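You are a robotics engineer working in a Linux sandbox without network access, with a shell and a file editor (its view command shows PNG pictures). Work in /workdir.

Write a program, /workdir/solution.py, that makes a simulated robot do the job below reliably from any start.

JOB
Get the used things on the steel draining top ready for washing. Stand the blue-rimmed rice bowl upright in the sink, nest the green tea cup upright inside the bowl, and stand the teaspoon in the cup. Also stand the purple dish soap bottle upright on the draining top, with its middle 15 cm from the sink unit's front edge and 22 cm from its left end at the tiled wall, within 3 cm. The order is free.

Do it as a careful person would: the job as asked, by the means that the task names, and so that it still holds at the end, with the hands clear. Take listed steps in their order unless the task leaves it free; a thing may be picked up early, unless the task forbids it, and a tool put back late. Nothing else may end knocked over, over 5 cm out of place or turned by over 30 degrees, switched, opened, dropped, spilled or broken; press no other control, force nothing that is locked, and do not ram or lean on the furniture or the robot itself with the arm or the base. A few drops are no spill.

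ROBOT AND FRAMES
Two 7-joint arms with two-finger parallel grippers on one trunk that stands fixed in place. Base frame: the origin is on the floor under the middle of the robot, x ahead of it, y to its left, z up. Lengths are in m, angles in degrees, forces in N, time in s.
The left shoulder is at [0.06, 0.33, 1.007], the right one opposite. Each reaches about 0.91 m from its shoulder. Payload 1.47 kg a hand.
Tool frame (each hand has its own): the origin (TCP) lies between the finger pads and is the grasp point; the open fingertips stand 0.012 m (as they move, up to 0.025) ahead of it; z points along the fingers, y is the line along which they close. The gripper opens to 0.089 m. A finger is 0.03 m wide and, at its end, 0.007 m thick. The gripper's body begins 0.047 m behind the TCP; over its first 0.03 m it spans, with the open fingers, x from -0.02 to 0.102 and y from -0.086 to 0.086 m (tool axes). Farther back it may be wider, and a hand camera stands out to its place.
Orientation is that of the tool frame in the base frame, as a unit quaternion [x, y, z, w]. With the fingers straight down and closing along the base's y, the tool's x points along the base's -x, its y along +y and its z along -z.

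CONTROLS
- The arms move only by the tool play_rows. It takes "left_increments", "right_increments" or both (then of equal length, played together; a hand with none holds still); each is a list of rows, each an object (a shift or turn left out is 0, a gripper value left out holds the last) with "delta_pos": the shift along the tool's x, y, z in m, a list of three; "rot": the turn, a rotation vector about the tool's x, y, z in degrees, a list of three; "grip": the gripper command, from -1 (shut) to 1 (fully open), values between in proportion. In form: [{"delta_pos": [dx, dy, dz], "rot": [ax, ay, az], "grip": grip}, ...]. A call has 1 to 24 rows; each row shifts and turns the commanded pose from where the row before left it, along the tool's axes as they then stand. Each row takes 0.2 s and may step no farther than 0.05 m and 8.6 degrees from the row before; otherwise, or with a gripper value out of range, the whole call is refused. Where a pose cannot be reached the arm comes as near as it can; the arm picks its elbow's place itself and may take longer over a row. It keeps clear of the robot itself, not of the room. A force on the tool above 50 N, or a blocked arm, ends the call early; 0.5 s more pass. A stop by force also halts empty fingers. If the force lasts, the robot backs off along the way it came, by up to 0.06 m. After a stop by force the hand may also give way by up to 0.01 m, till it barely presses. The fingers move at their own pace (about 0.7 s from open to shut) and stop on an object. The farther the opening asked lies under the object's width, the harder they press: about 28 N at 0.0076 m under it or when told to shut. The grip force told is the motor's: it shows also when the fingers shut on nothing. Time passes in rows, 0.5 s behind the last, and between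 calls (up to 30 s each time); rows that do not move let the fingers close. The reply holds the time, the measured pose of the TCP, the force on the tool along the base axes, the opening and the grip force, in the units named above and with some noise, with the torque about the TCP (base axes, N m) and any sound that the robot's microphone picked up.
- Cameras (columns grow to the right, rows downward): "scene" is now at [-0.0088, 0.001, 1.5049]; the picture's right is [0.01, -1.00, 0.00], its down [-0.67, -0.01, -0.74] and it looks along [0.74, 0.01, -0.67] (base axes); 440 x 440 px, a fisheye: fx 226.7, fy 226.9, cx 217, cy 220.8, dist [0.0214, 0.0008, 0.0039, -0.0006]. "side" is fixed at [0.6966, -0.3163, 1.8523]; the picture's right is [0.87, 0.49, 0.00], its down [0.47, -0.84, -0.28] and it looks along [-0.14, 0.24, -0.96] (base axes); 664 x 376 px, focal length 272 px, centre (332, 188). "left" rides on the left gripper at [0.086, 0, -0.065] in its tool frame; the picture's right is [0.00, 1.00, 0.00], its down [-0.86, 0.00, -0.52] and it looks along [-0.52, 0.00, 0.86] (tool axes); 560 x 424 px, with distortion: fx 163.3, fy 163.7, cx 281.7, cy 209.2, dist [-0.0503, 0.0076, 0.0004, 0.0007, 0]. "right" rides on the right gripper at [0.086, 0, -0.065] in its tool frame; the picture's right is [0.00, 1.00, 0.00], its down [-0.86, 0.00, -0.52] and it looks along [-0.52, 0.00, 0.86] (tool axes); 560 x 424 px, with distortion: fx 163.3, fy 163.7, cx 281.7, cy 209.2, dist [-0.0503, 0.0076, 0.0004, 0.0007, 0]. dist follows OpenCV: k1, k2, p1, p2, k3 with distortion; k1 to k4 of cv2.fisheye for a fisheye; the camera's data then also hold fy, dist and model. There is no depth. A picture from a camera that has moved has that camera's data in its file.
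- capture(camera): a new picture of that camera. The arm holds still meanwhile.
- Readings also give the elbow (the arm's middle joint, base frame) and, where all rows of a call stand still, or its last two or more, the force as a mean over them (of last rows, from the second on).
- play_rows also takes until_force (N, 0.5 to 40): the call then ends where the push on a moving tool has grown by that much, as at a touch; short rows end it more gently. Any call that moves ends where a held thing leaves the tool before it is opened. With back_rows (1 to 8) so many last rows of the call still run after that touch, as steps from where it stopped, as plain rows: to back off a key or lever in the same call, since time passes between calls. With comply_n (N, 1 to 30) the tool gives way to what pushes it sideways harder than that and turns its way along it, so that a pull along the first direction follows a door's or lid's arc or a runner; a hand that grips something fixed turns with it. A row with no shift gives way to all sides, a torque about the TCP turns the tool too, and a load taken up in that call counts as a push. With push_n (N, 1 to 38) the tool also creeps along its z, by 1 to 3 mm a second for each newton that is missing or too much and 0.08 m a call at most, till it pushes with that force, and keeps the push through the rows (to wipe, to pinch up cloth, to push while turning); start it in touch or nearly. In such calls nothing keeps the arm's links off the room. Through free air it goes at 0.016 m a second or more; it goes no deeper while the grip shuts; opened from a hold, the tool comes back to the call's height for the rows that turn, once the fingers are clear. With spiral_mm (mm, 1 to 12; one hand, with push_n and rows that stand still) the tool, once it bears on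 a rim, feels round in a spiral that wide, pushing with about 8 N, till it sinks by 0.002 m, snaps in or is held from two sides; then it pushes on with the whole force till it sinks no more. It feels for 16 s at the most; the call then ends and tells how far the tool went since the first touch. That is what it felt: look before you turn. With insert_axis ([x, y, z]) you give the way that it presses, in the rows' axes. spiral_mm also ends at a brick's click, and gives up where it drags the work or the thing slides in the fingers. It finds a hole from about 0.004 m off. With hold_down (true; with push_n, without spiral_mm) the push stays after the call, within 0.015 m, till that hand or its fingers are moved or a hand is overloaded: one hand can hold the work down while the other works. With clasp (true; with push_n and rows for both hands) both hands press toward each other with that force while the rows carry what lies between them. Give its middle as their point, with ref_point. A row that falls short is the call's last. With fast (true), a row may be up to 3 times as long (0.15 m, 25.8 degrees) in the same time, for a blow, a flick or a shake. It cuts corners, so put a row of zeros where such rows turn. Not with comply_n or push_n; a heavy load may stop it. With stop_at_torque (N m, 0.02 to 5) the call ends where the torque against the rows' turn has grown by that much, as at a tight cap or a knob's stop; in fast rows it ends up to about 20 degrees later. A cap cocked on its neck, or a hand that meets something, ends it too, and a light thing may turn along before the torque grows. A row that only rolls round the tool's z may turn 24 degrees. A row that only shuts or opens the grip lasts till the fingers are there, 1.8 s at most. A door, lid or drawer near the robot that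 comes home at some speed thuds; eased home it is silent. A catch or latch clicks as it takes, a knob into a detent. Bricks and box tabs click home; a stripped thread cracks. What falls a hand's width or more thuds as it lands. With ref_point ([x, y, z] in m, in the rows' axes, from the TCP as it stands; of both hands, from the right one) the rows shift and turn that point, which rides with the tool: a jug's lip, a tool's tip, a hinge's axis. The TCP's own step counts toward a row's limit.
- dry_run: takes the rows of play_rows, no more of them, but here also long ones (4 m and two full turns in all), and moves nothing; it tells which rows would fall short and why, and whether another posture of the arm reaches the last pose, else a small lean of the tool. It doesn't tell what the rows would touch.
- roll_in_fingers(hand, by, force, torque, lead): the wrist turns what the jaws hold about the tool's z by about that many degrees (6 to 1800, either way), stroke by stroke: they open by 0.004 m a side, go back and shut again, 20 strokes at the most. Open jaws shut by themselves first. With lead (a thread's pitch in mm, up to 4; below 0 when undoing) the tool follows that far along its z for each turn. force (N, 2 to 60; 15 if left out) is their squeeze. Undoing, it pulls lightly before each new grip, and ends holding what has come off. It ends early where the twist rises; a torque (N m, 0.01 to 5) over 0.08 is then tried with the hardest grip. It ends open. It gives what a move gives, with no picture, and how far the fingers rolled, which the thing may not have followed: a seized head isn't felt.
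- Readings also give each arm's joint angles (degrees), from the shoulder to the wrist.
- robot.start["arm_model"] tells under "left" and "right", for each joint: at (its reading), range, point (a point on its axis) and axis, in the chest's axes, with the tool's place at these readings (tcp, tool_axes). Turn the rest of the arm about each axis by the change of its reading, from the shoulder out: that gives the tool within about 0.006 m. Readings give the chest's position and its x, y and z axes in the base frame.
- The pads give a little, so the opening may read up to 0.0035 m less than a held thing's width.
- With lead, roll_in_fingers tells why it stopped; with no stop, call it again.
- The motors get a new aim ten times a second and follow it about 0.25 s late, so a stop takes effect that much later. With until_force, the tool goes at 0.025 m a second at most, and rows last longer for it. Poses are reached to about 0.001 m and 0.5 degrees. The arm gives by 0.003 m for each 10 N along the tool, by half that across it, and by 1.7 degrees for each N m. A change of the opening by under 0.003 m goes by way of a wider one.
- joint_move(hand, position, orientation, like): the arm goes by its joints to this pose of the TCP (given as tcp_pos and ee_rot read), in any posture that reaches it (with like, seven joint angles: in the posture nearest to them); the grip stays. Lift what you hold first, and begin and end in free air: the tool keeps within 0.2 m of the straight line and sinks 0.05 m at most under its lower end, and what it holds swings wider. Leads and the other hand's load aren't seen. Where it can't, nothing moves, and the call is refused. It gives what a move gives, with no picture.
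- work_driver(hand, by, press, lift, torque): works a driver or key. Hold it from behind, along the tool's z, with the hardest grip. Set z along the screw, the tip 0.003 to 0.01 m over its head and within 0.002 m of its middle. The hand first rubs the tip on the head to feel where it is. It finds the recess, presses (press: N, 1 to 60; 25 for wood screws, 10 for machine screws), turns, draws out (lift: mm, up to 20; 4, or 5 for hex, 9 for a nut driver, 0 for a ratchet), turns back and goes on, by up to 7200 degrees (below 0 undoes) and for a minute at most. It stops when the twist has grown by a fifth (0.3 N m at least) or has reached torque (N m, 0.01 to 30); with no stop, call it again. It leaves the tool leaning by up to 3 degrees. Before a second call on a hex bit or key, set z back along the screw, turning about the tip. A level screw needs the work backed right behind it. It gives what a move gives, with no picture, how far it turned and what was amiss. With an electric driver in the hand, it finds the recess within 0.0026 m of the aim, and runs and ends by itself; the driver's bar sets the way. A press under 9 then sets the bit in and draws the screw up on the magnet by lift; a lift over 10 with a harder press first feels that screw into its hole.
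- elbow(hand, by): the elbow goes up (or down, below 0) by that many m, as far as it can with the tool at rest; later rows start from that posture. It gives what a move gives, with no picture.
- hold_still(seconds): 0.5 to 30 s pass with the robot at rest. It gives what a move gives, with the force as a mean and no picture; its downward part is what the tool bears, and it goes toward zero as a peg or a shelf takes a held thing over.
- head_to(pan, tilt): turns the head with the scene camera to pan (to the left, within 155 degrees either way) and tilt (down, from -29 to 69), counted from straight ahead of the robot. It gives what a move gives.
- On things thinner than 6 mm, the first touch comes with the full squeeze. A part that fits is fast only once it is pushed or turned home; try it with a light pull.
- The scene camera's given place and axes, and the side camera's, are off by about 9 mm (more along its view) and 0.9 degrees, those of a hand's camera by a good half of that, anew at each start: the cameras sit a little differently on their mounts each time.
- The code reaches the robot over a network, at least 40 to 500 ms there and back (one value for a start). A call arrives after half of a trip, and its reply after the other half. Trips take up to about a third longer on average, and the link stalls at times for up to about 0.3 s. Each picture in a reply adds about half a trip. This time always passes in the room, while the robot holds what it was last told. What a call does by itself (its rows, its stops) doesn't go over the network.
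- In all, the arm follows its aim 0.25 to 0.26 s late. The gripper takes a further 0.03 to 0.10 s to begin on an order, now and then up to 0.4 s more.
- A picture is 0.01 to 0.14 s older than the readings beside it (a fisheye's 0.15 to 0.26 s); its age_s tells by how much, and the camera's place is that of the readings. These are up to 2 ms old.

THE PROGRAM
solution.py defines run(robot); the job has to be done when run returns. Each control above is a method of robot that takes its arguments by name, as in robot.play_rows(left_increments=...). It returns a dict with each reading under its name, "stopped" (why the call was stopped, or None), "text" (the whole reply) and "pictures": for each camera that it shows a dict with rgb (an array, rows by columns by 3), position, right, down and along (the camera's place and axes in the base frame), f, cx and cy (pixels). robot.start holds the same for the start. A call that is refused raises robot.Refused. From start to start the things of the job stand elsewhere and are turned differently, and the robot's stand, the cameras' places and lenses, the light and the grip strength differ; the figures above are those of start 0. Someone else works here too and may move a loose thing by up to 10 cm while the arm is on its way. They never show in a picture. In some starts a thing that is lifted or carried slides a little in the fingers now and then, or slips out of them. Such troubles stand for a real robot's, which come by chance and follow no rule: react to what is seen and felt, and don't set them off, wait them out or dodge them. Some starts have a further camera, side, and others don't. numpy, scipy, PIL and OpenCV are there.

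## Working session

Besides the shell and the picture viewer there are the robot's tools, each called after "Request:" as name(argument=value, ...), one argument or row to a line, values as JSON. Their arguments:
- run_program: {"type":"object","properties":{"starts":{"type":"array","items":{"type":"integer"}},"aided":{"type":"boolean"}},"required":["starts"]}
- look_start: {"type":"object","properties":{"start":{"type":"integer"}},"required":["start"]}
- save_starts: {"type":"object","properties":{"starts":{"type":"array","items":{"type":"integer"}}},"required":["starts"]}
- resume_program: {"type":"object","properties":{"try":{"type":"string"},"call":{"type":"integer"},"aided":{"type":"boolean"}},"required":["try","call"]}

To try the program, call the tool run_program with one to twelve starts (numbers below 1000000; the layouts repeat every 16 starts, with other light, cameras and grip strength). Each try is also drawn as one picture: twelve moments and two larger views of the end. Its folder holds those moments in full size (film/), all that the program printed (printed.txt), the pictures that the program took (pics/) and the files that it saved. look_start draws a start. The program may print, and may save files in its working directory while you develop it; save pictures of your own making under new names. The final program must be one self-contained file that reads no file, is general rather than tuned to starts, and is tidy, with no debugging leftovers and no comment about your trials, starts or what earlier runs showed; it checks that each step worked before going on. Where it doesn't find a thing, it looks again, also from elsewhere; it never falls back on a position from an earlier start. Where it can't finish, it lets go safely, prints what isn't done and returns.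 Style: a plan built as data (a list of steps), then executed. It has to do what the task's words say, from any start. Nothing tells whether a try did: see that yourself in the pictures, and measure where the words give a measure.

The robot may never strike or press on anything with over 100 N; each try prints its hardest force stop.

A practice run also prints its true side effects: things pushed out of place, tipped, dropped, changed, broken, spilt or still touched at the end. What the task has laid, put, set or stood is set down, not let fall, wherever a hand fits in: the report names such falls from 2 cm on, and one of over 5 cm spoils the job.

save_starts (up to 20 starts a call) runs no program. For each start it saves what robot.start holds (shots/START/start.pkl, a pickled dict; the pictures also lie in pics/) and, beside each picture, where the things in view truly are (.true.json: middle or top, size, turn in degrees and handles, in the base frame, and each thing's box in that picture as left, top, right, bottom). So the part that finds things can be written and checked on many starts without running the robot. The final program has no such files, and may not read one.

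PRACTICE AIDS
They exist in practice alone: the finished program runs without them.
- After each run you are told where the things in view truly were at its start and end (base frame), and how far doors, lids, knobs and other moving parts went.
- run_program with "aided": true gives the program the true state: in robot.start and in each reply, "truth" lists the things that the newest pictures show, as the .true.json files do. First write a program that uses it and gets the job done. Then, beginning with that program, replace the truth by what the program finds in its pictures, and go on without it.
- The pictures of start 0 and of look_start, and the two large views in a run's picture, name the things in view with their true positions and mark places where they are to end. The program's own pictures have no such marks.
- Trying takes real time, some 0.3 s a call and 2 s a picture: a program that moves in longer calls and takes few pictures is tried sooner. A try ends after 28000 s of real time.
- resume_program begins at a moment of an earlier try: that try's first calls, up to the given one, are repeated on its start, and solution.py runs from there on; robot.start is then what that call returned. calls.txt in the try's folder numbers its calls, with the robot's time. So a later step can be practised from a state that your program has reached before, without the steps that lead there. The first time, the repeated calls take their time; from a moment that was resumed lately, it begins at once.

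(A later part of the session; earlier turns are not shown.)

View /workdir/pics/all_scene.png

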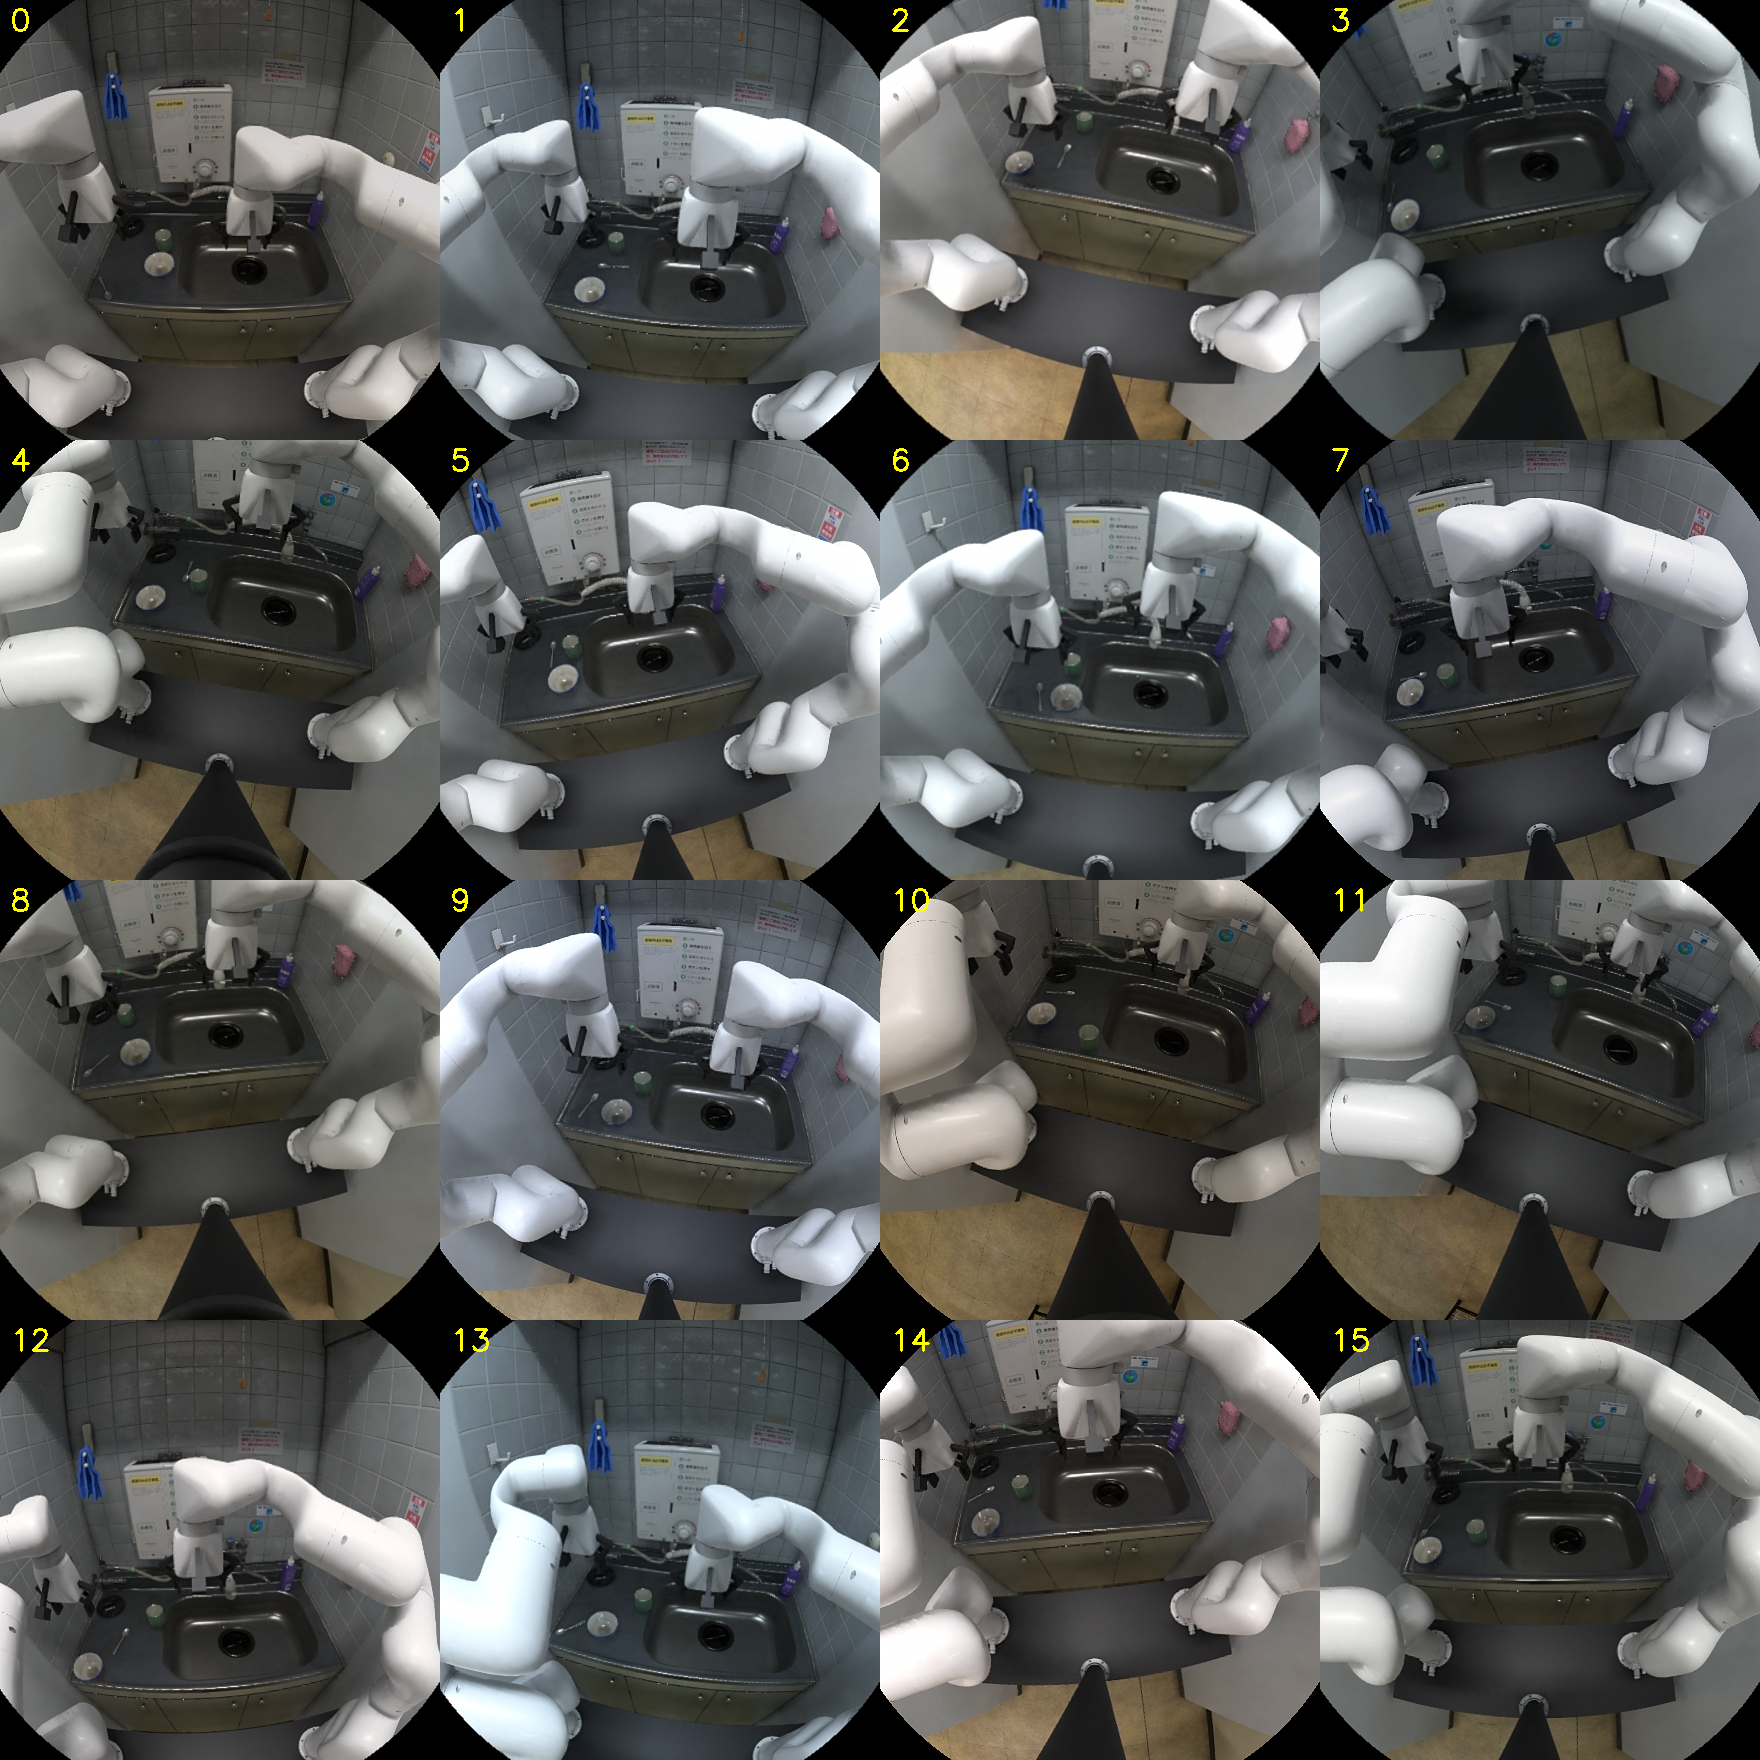

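View /workdir/pics/s0_side.png

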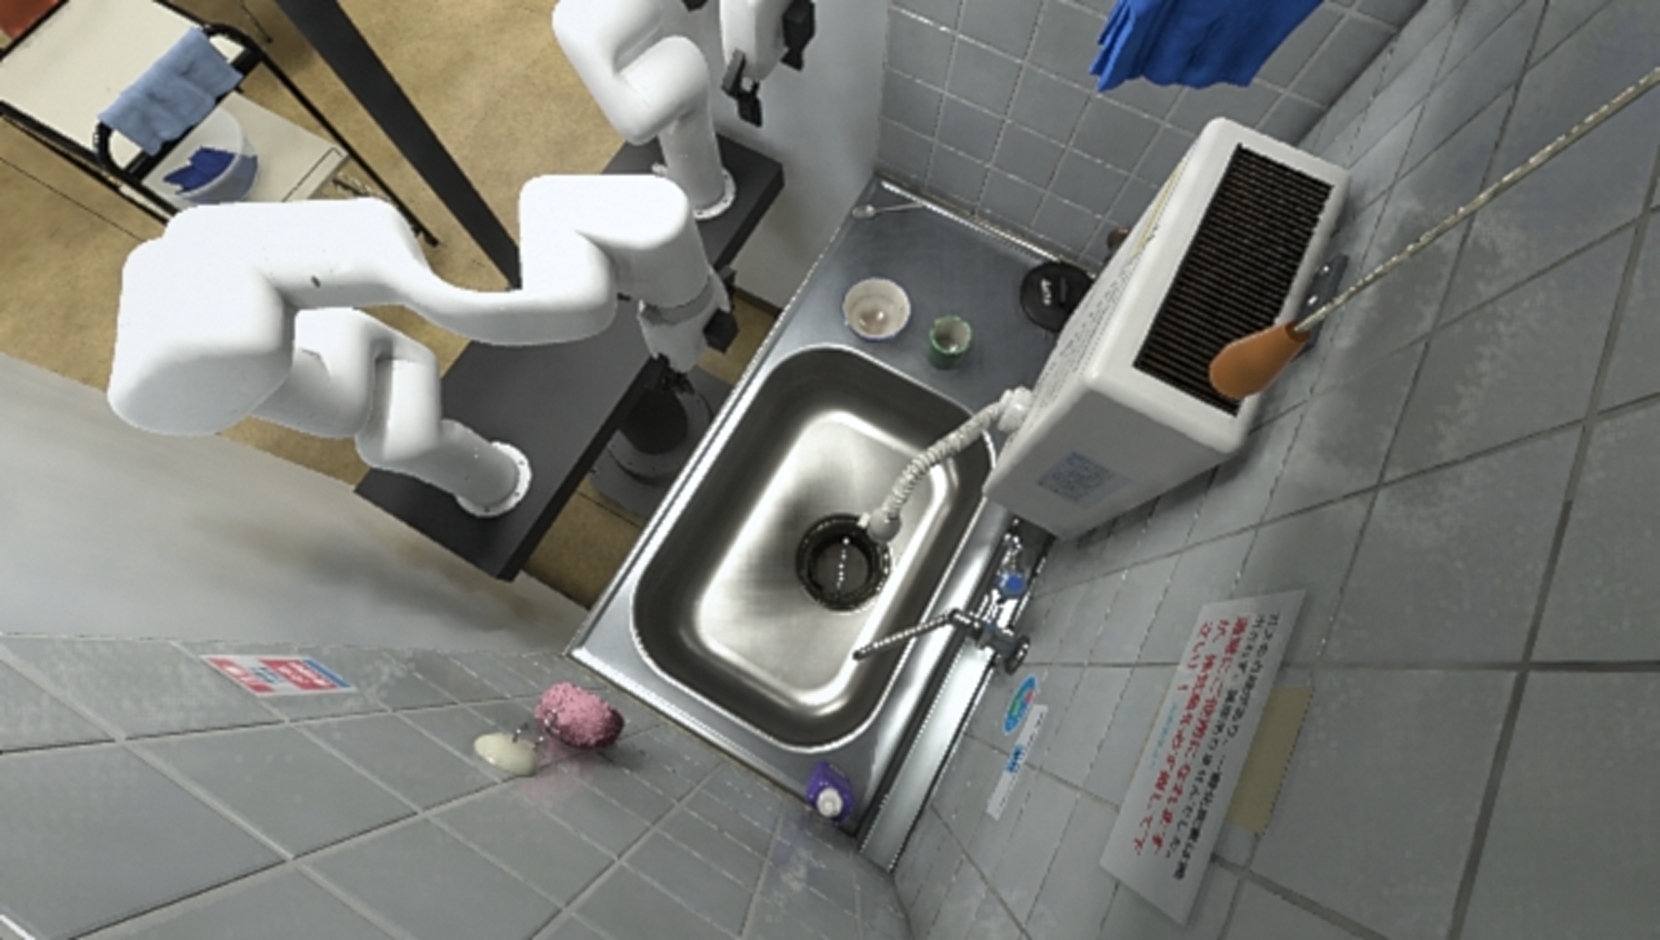

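View /workdir/pics/s0_right.png

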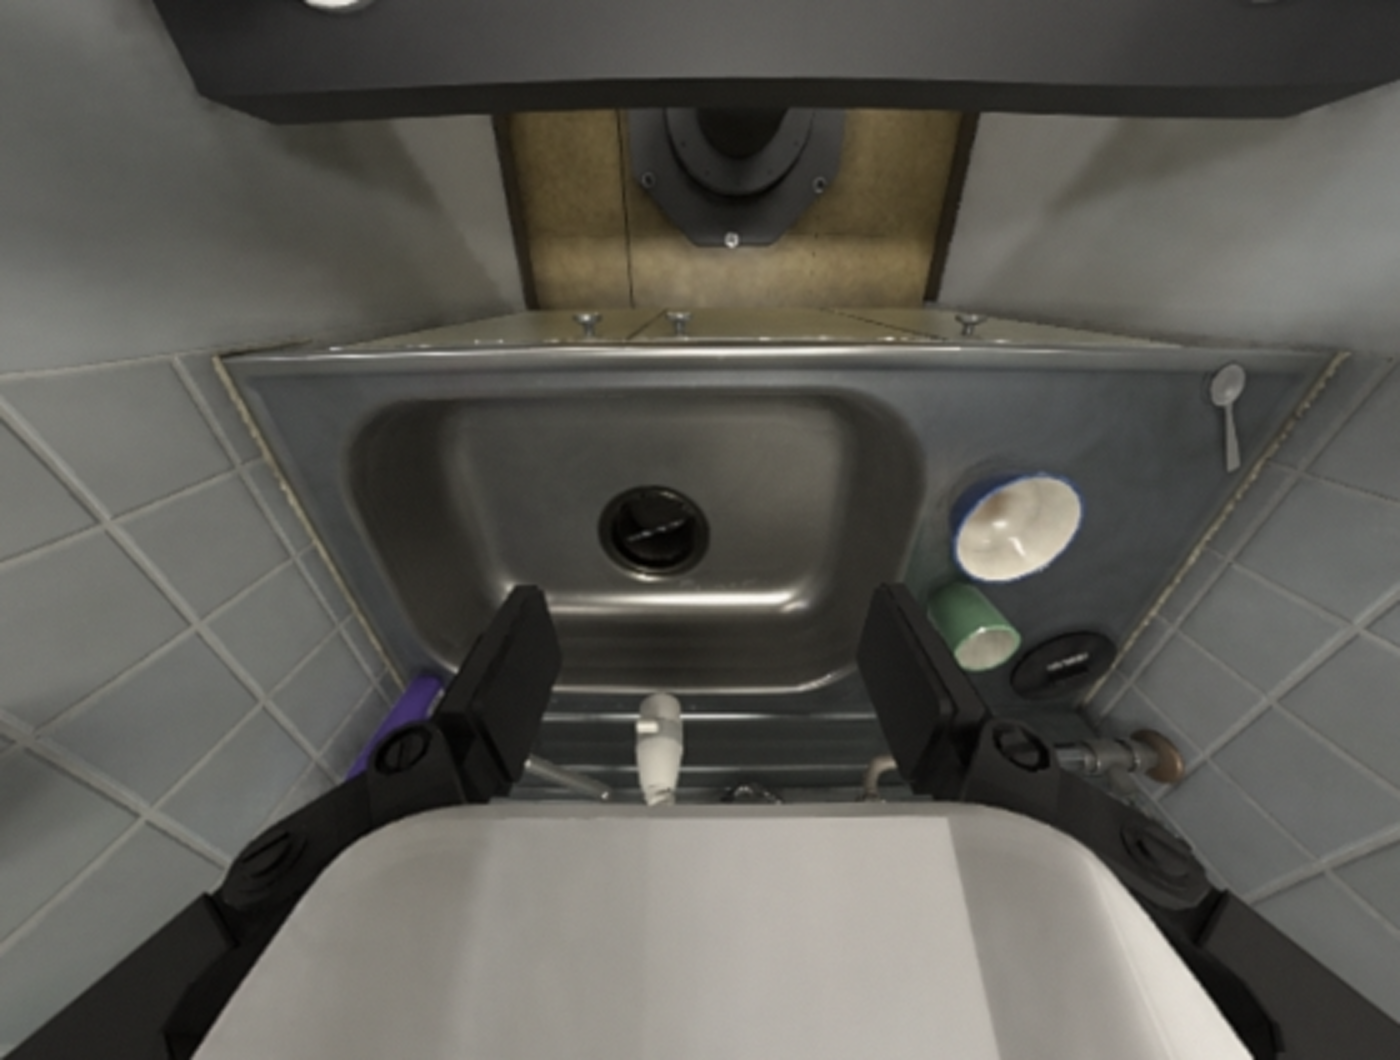

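View /workdir/pics/s0_left.png

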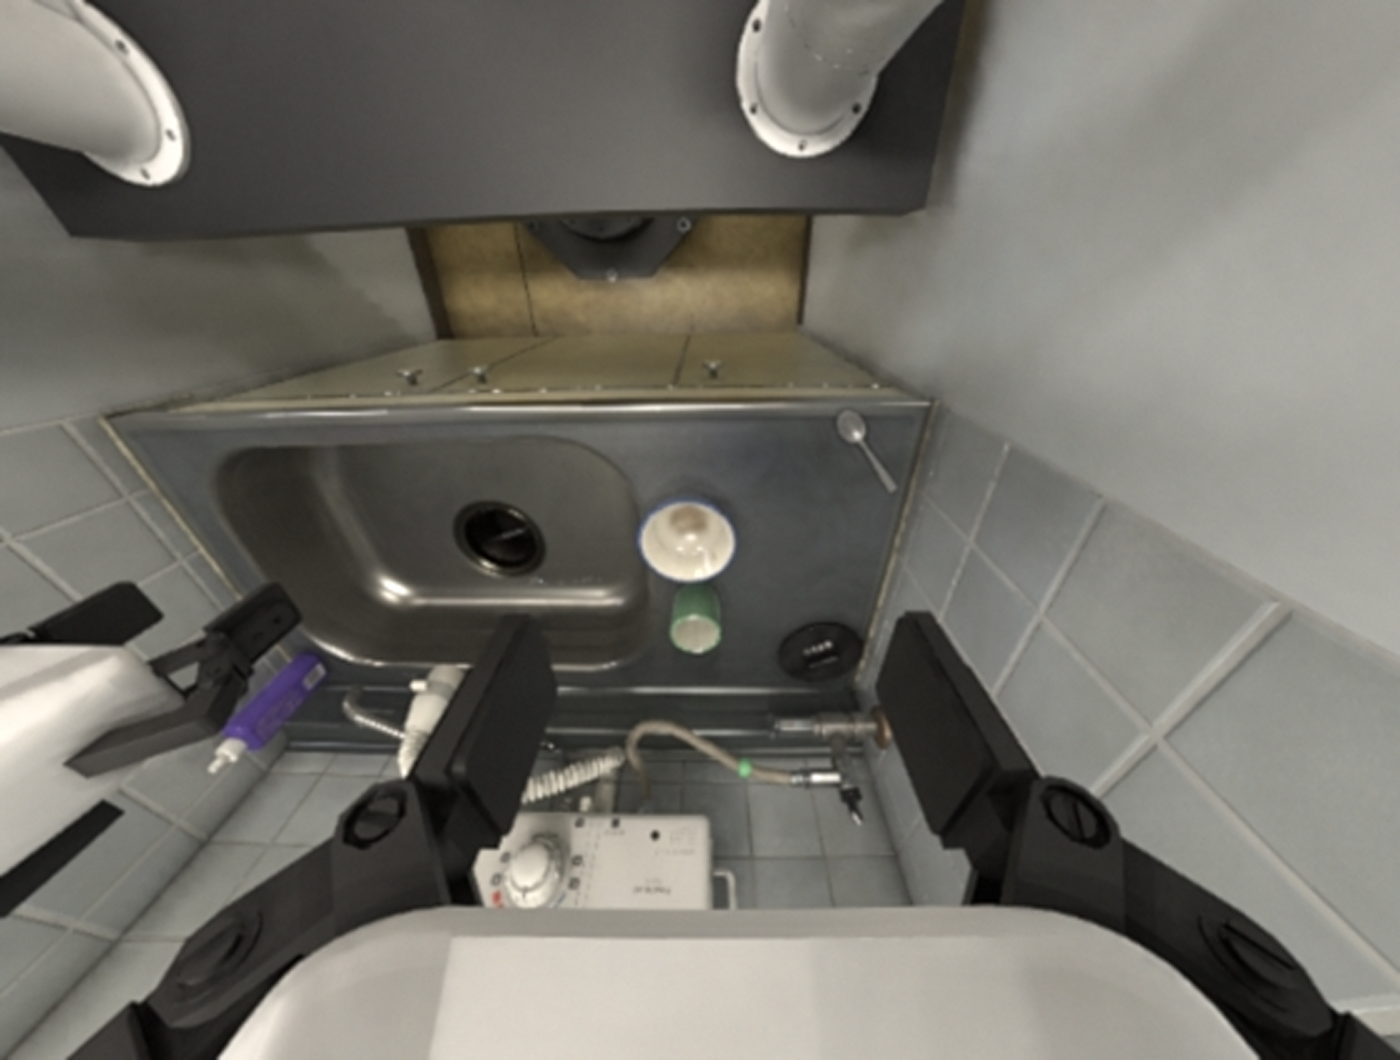

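View /workdir/pics/s0_scene.png

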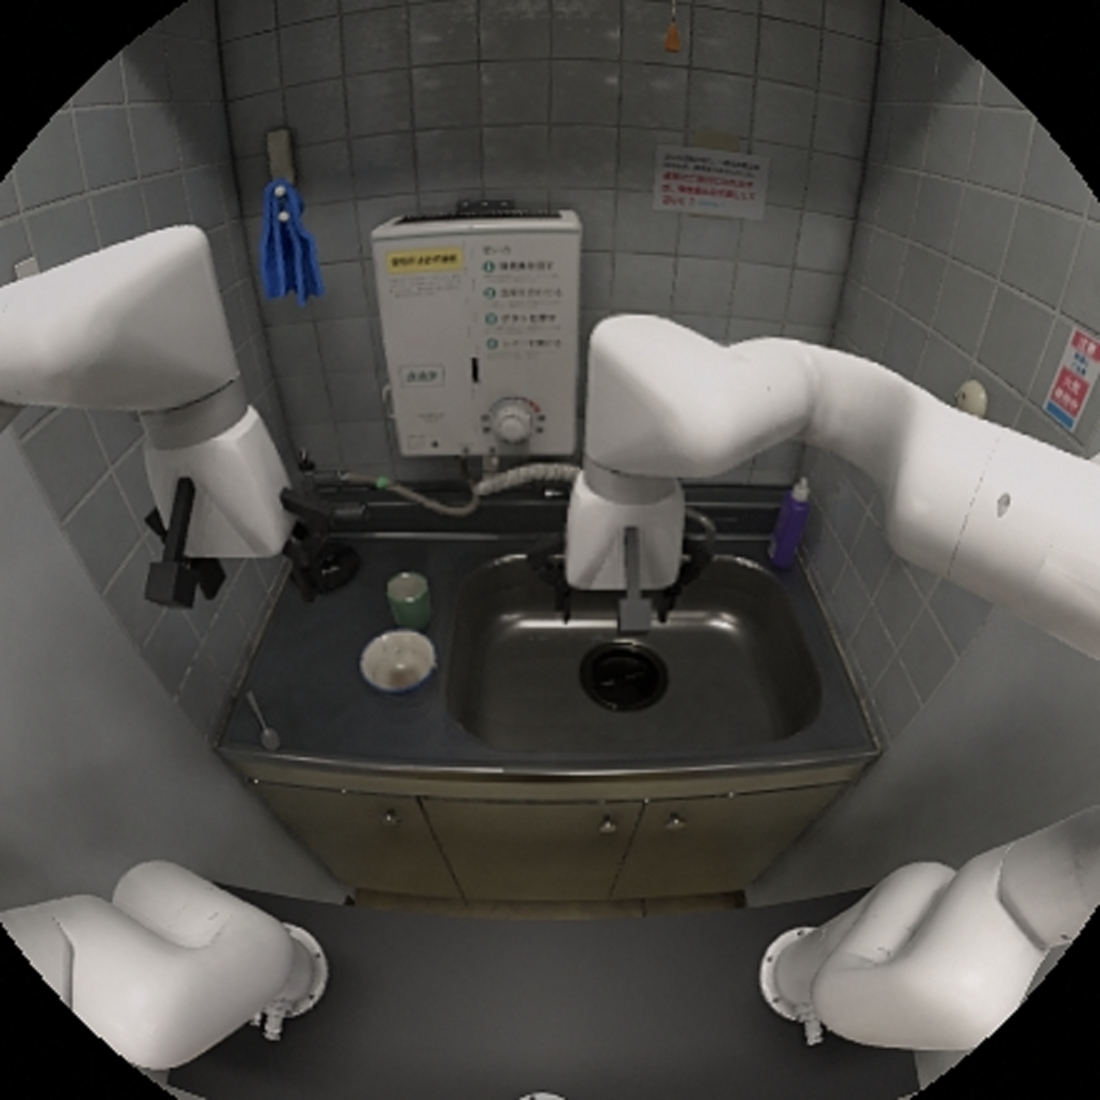

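View /workdir/pics/all_left.png

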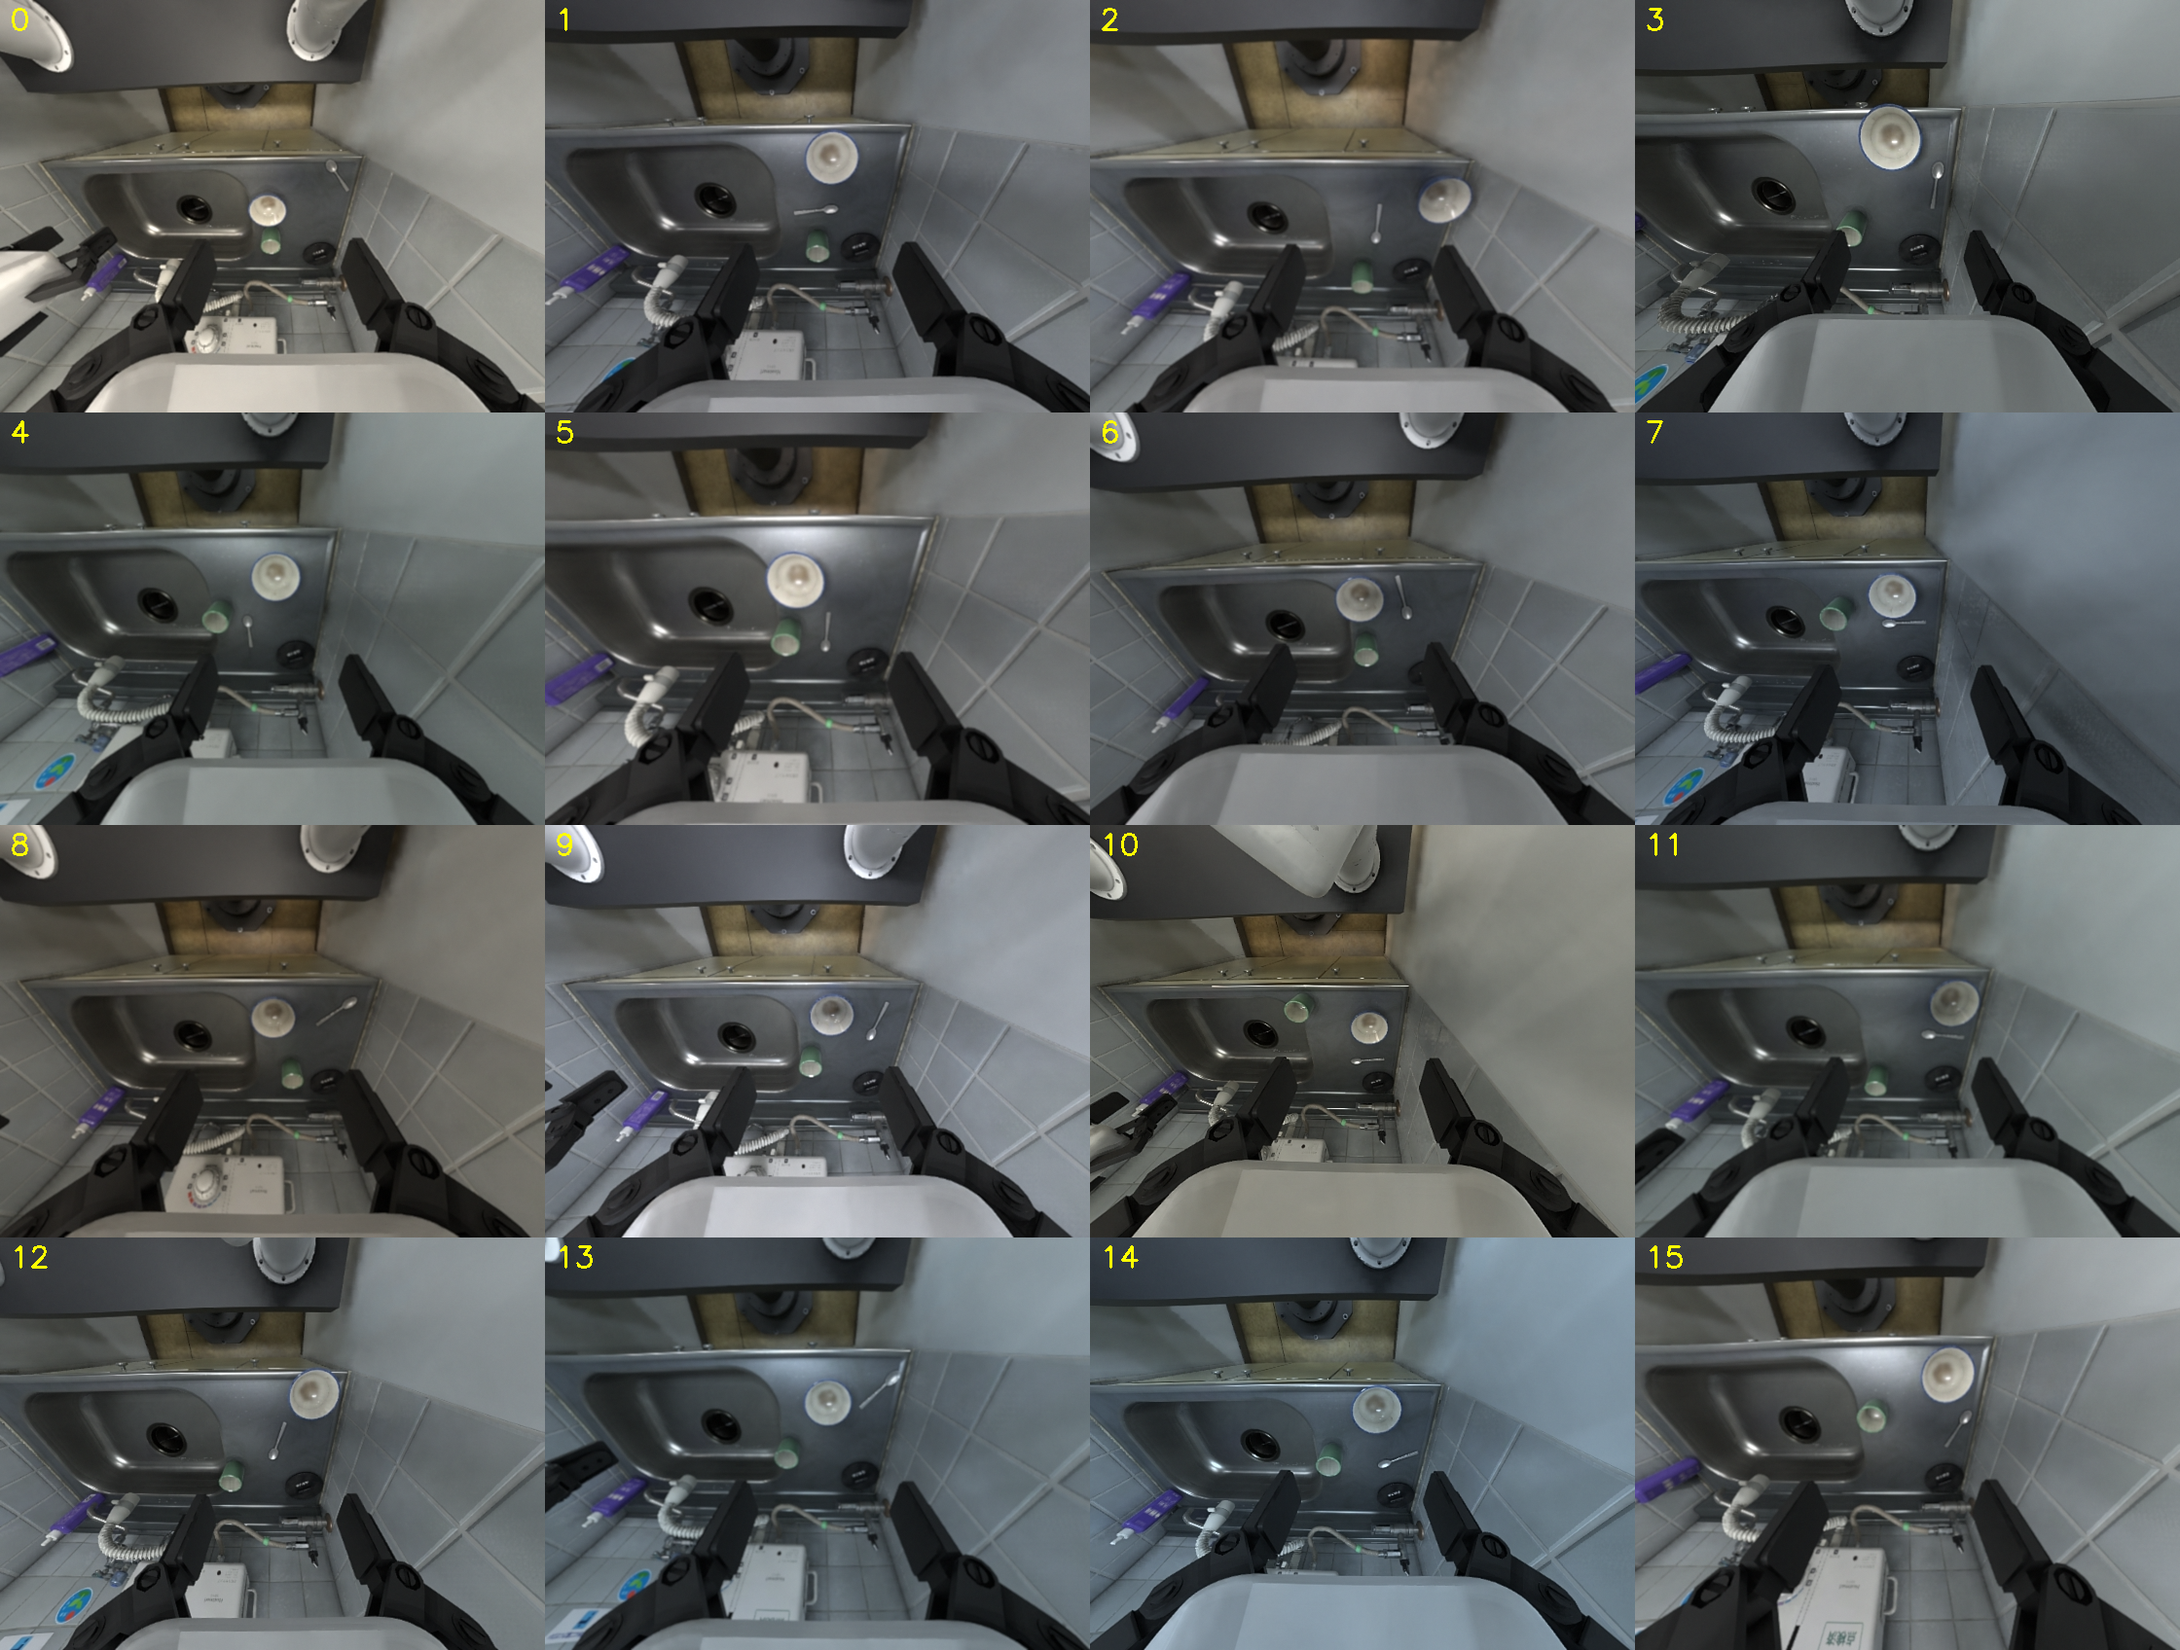

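Request:
save_starts(
  starts=[16,17,18,19,20,21,22,23,24,25,26,27,28,29,30,31,1000,1001,5002,70003],
)

```text
shots/16: start.pkl, pics/000_scene.true.json, pics/000_right.true.json, pics/000_left.true.json, pics/000_side.true.json
shots/17: start.pkl, pics/000_scene.true.json, pics/000_right.true.json, pics/000_left.true.json, pics/000_side.true.json
shots/18: start.pkl, pics/000_scene.true.json, pics/000_right.true.json, pics/000_left.true.json, pics/000_side.true.json
shots/19: start.pkl, pics/000_scene.true.json, pics/000_right.true.json, pics/000_left.true.json, pics/000_side.true.json
shots/20: start.pkl, pics/000_scene.true.json, pics/000_right.true.json, pics/000_left.true.json, pics/000_side.true.json
shots/21: start.pkl, pics/000_scene.true.json, pics/000_right.true.json, pics/000_left.true.json, pics/000_side.true.json
shots/22: start.pkl, pics/000_scene.true.json, pics/000_right.true.json, pics/000_left.true.json, pics/000_side.true.json
shots/23: start.pkl, pics/000_scene.true.json, pics/000_right.true.json, pics/000_left.true.json, pics/000_side.true.json
shots/24: start.pkl, pics/000_scene.true.json, pics/000_right.true.json, pics/000_left.true.json, pics/000_side.true.json
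shots/25: start.pkl, pics/000_scene.true.json, pics/000_right.true.json, pics/000_left.true.json, pics/000_side.true.json
shots/26: start.pkl, pics/000_scene.true.json, pics/000_right.true.json, pics/000_left.true.json, pics/000_side.true.json
shots/27: start.pkl, pics/000_scene.true.json, pics/000_right.true.json, pics/000_left.true.json, pics/000_side.true.json
shots/28: start.pkl, pics/000_scene.true.json, pics/000_right.true.json, pics/000_left.true.json, pics/000_side.true.json
shots/29: start.pkl, pics/000_scene.true.json, pics/000_right.true.json, pics/000_left.true.json, pics/000_side.true.json
shots/30: start.pkl, pics/000_scene.true.json, pics/000_right.true.json, pics/000_left.true.json, pics/000_side.true.json
shots/31: start.pkl, pics/000_scene.true.json, pics/000_right.true.json, pics/000_left.true.json, pics/000_side.true.json
shots/1000: start.pkl, pics/000_scene.true.json, pics/000_right.true.json, pics/000_left.true.json, pics/000_side.true.json
shots/1001: start.pkl, pics/000_scene.true.json, pics/000_right.true.json, pics/000_left.true.json, pics/000_side.true.json
shots/5002: start.pkl, pics/000_scene.true.json, pics/000_right.true.json, pics/000_left.true.json, pics/000_side.true.json
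shots/70003: start.pkl, pics/000_scene.true.json, pics/000_right.true.json, pics/000_left.true.json, pics/000_side.true.json
```

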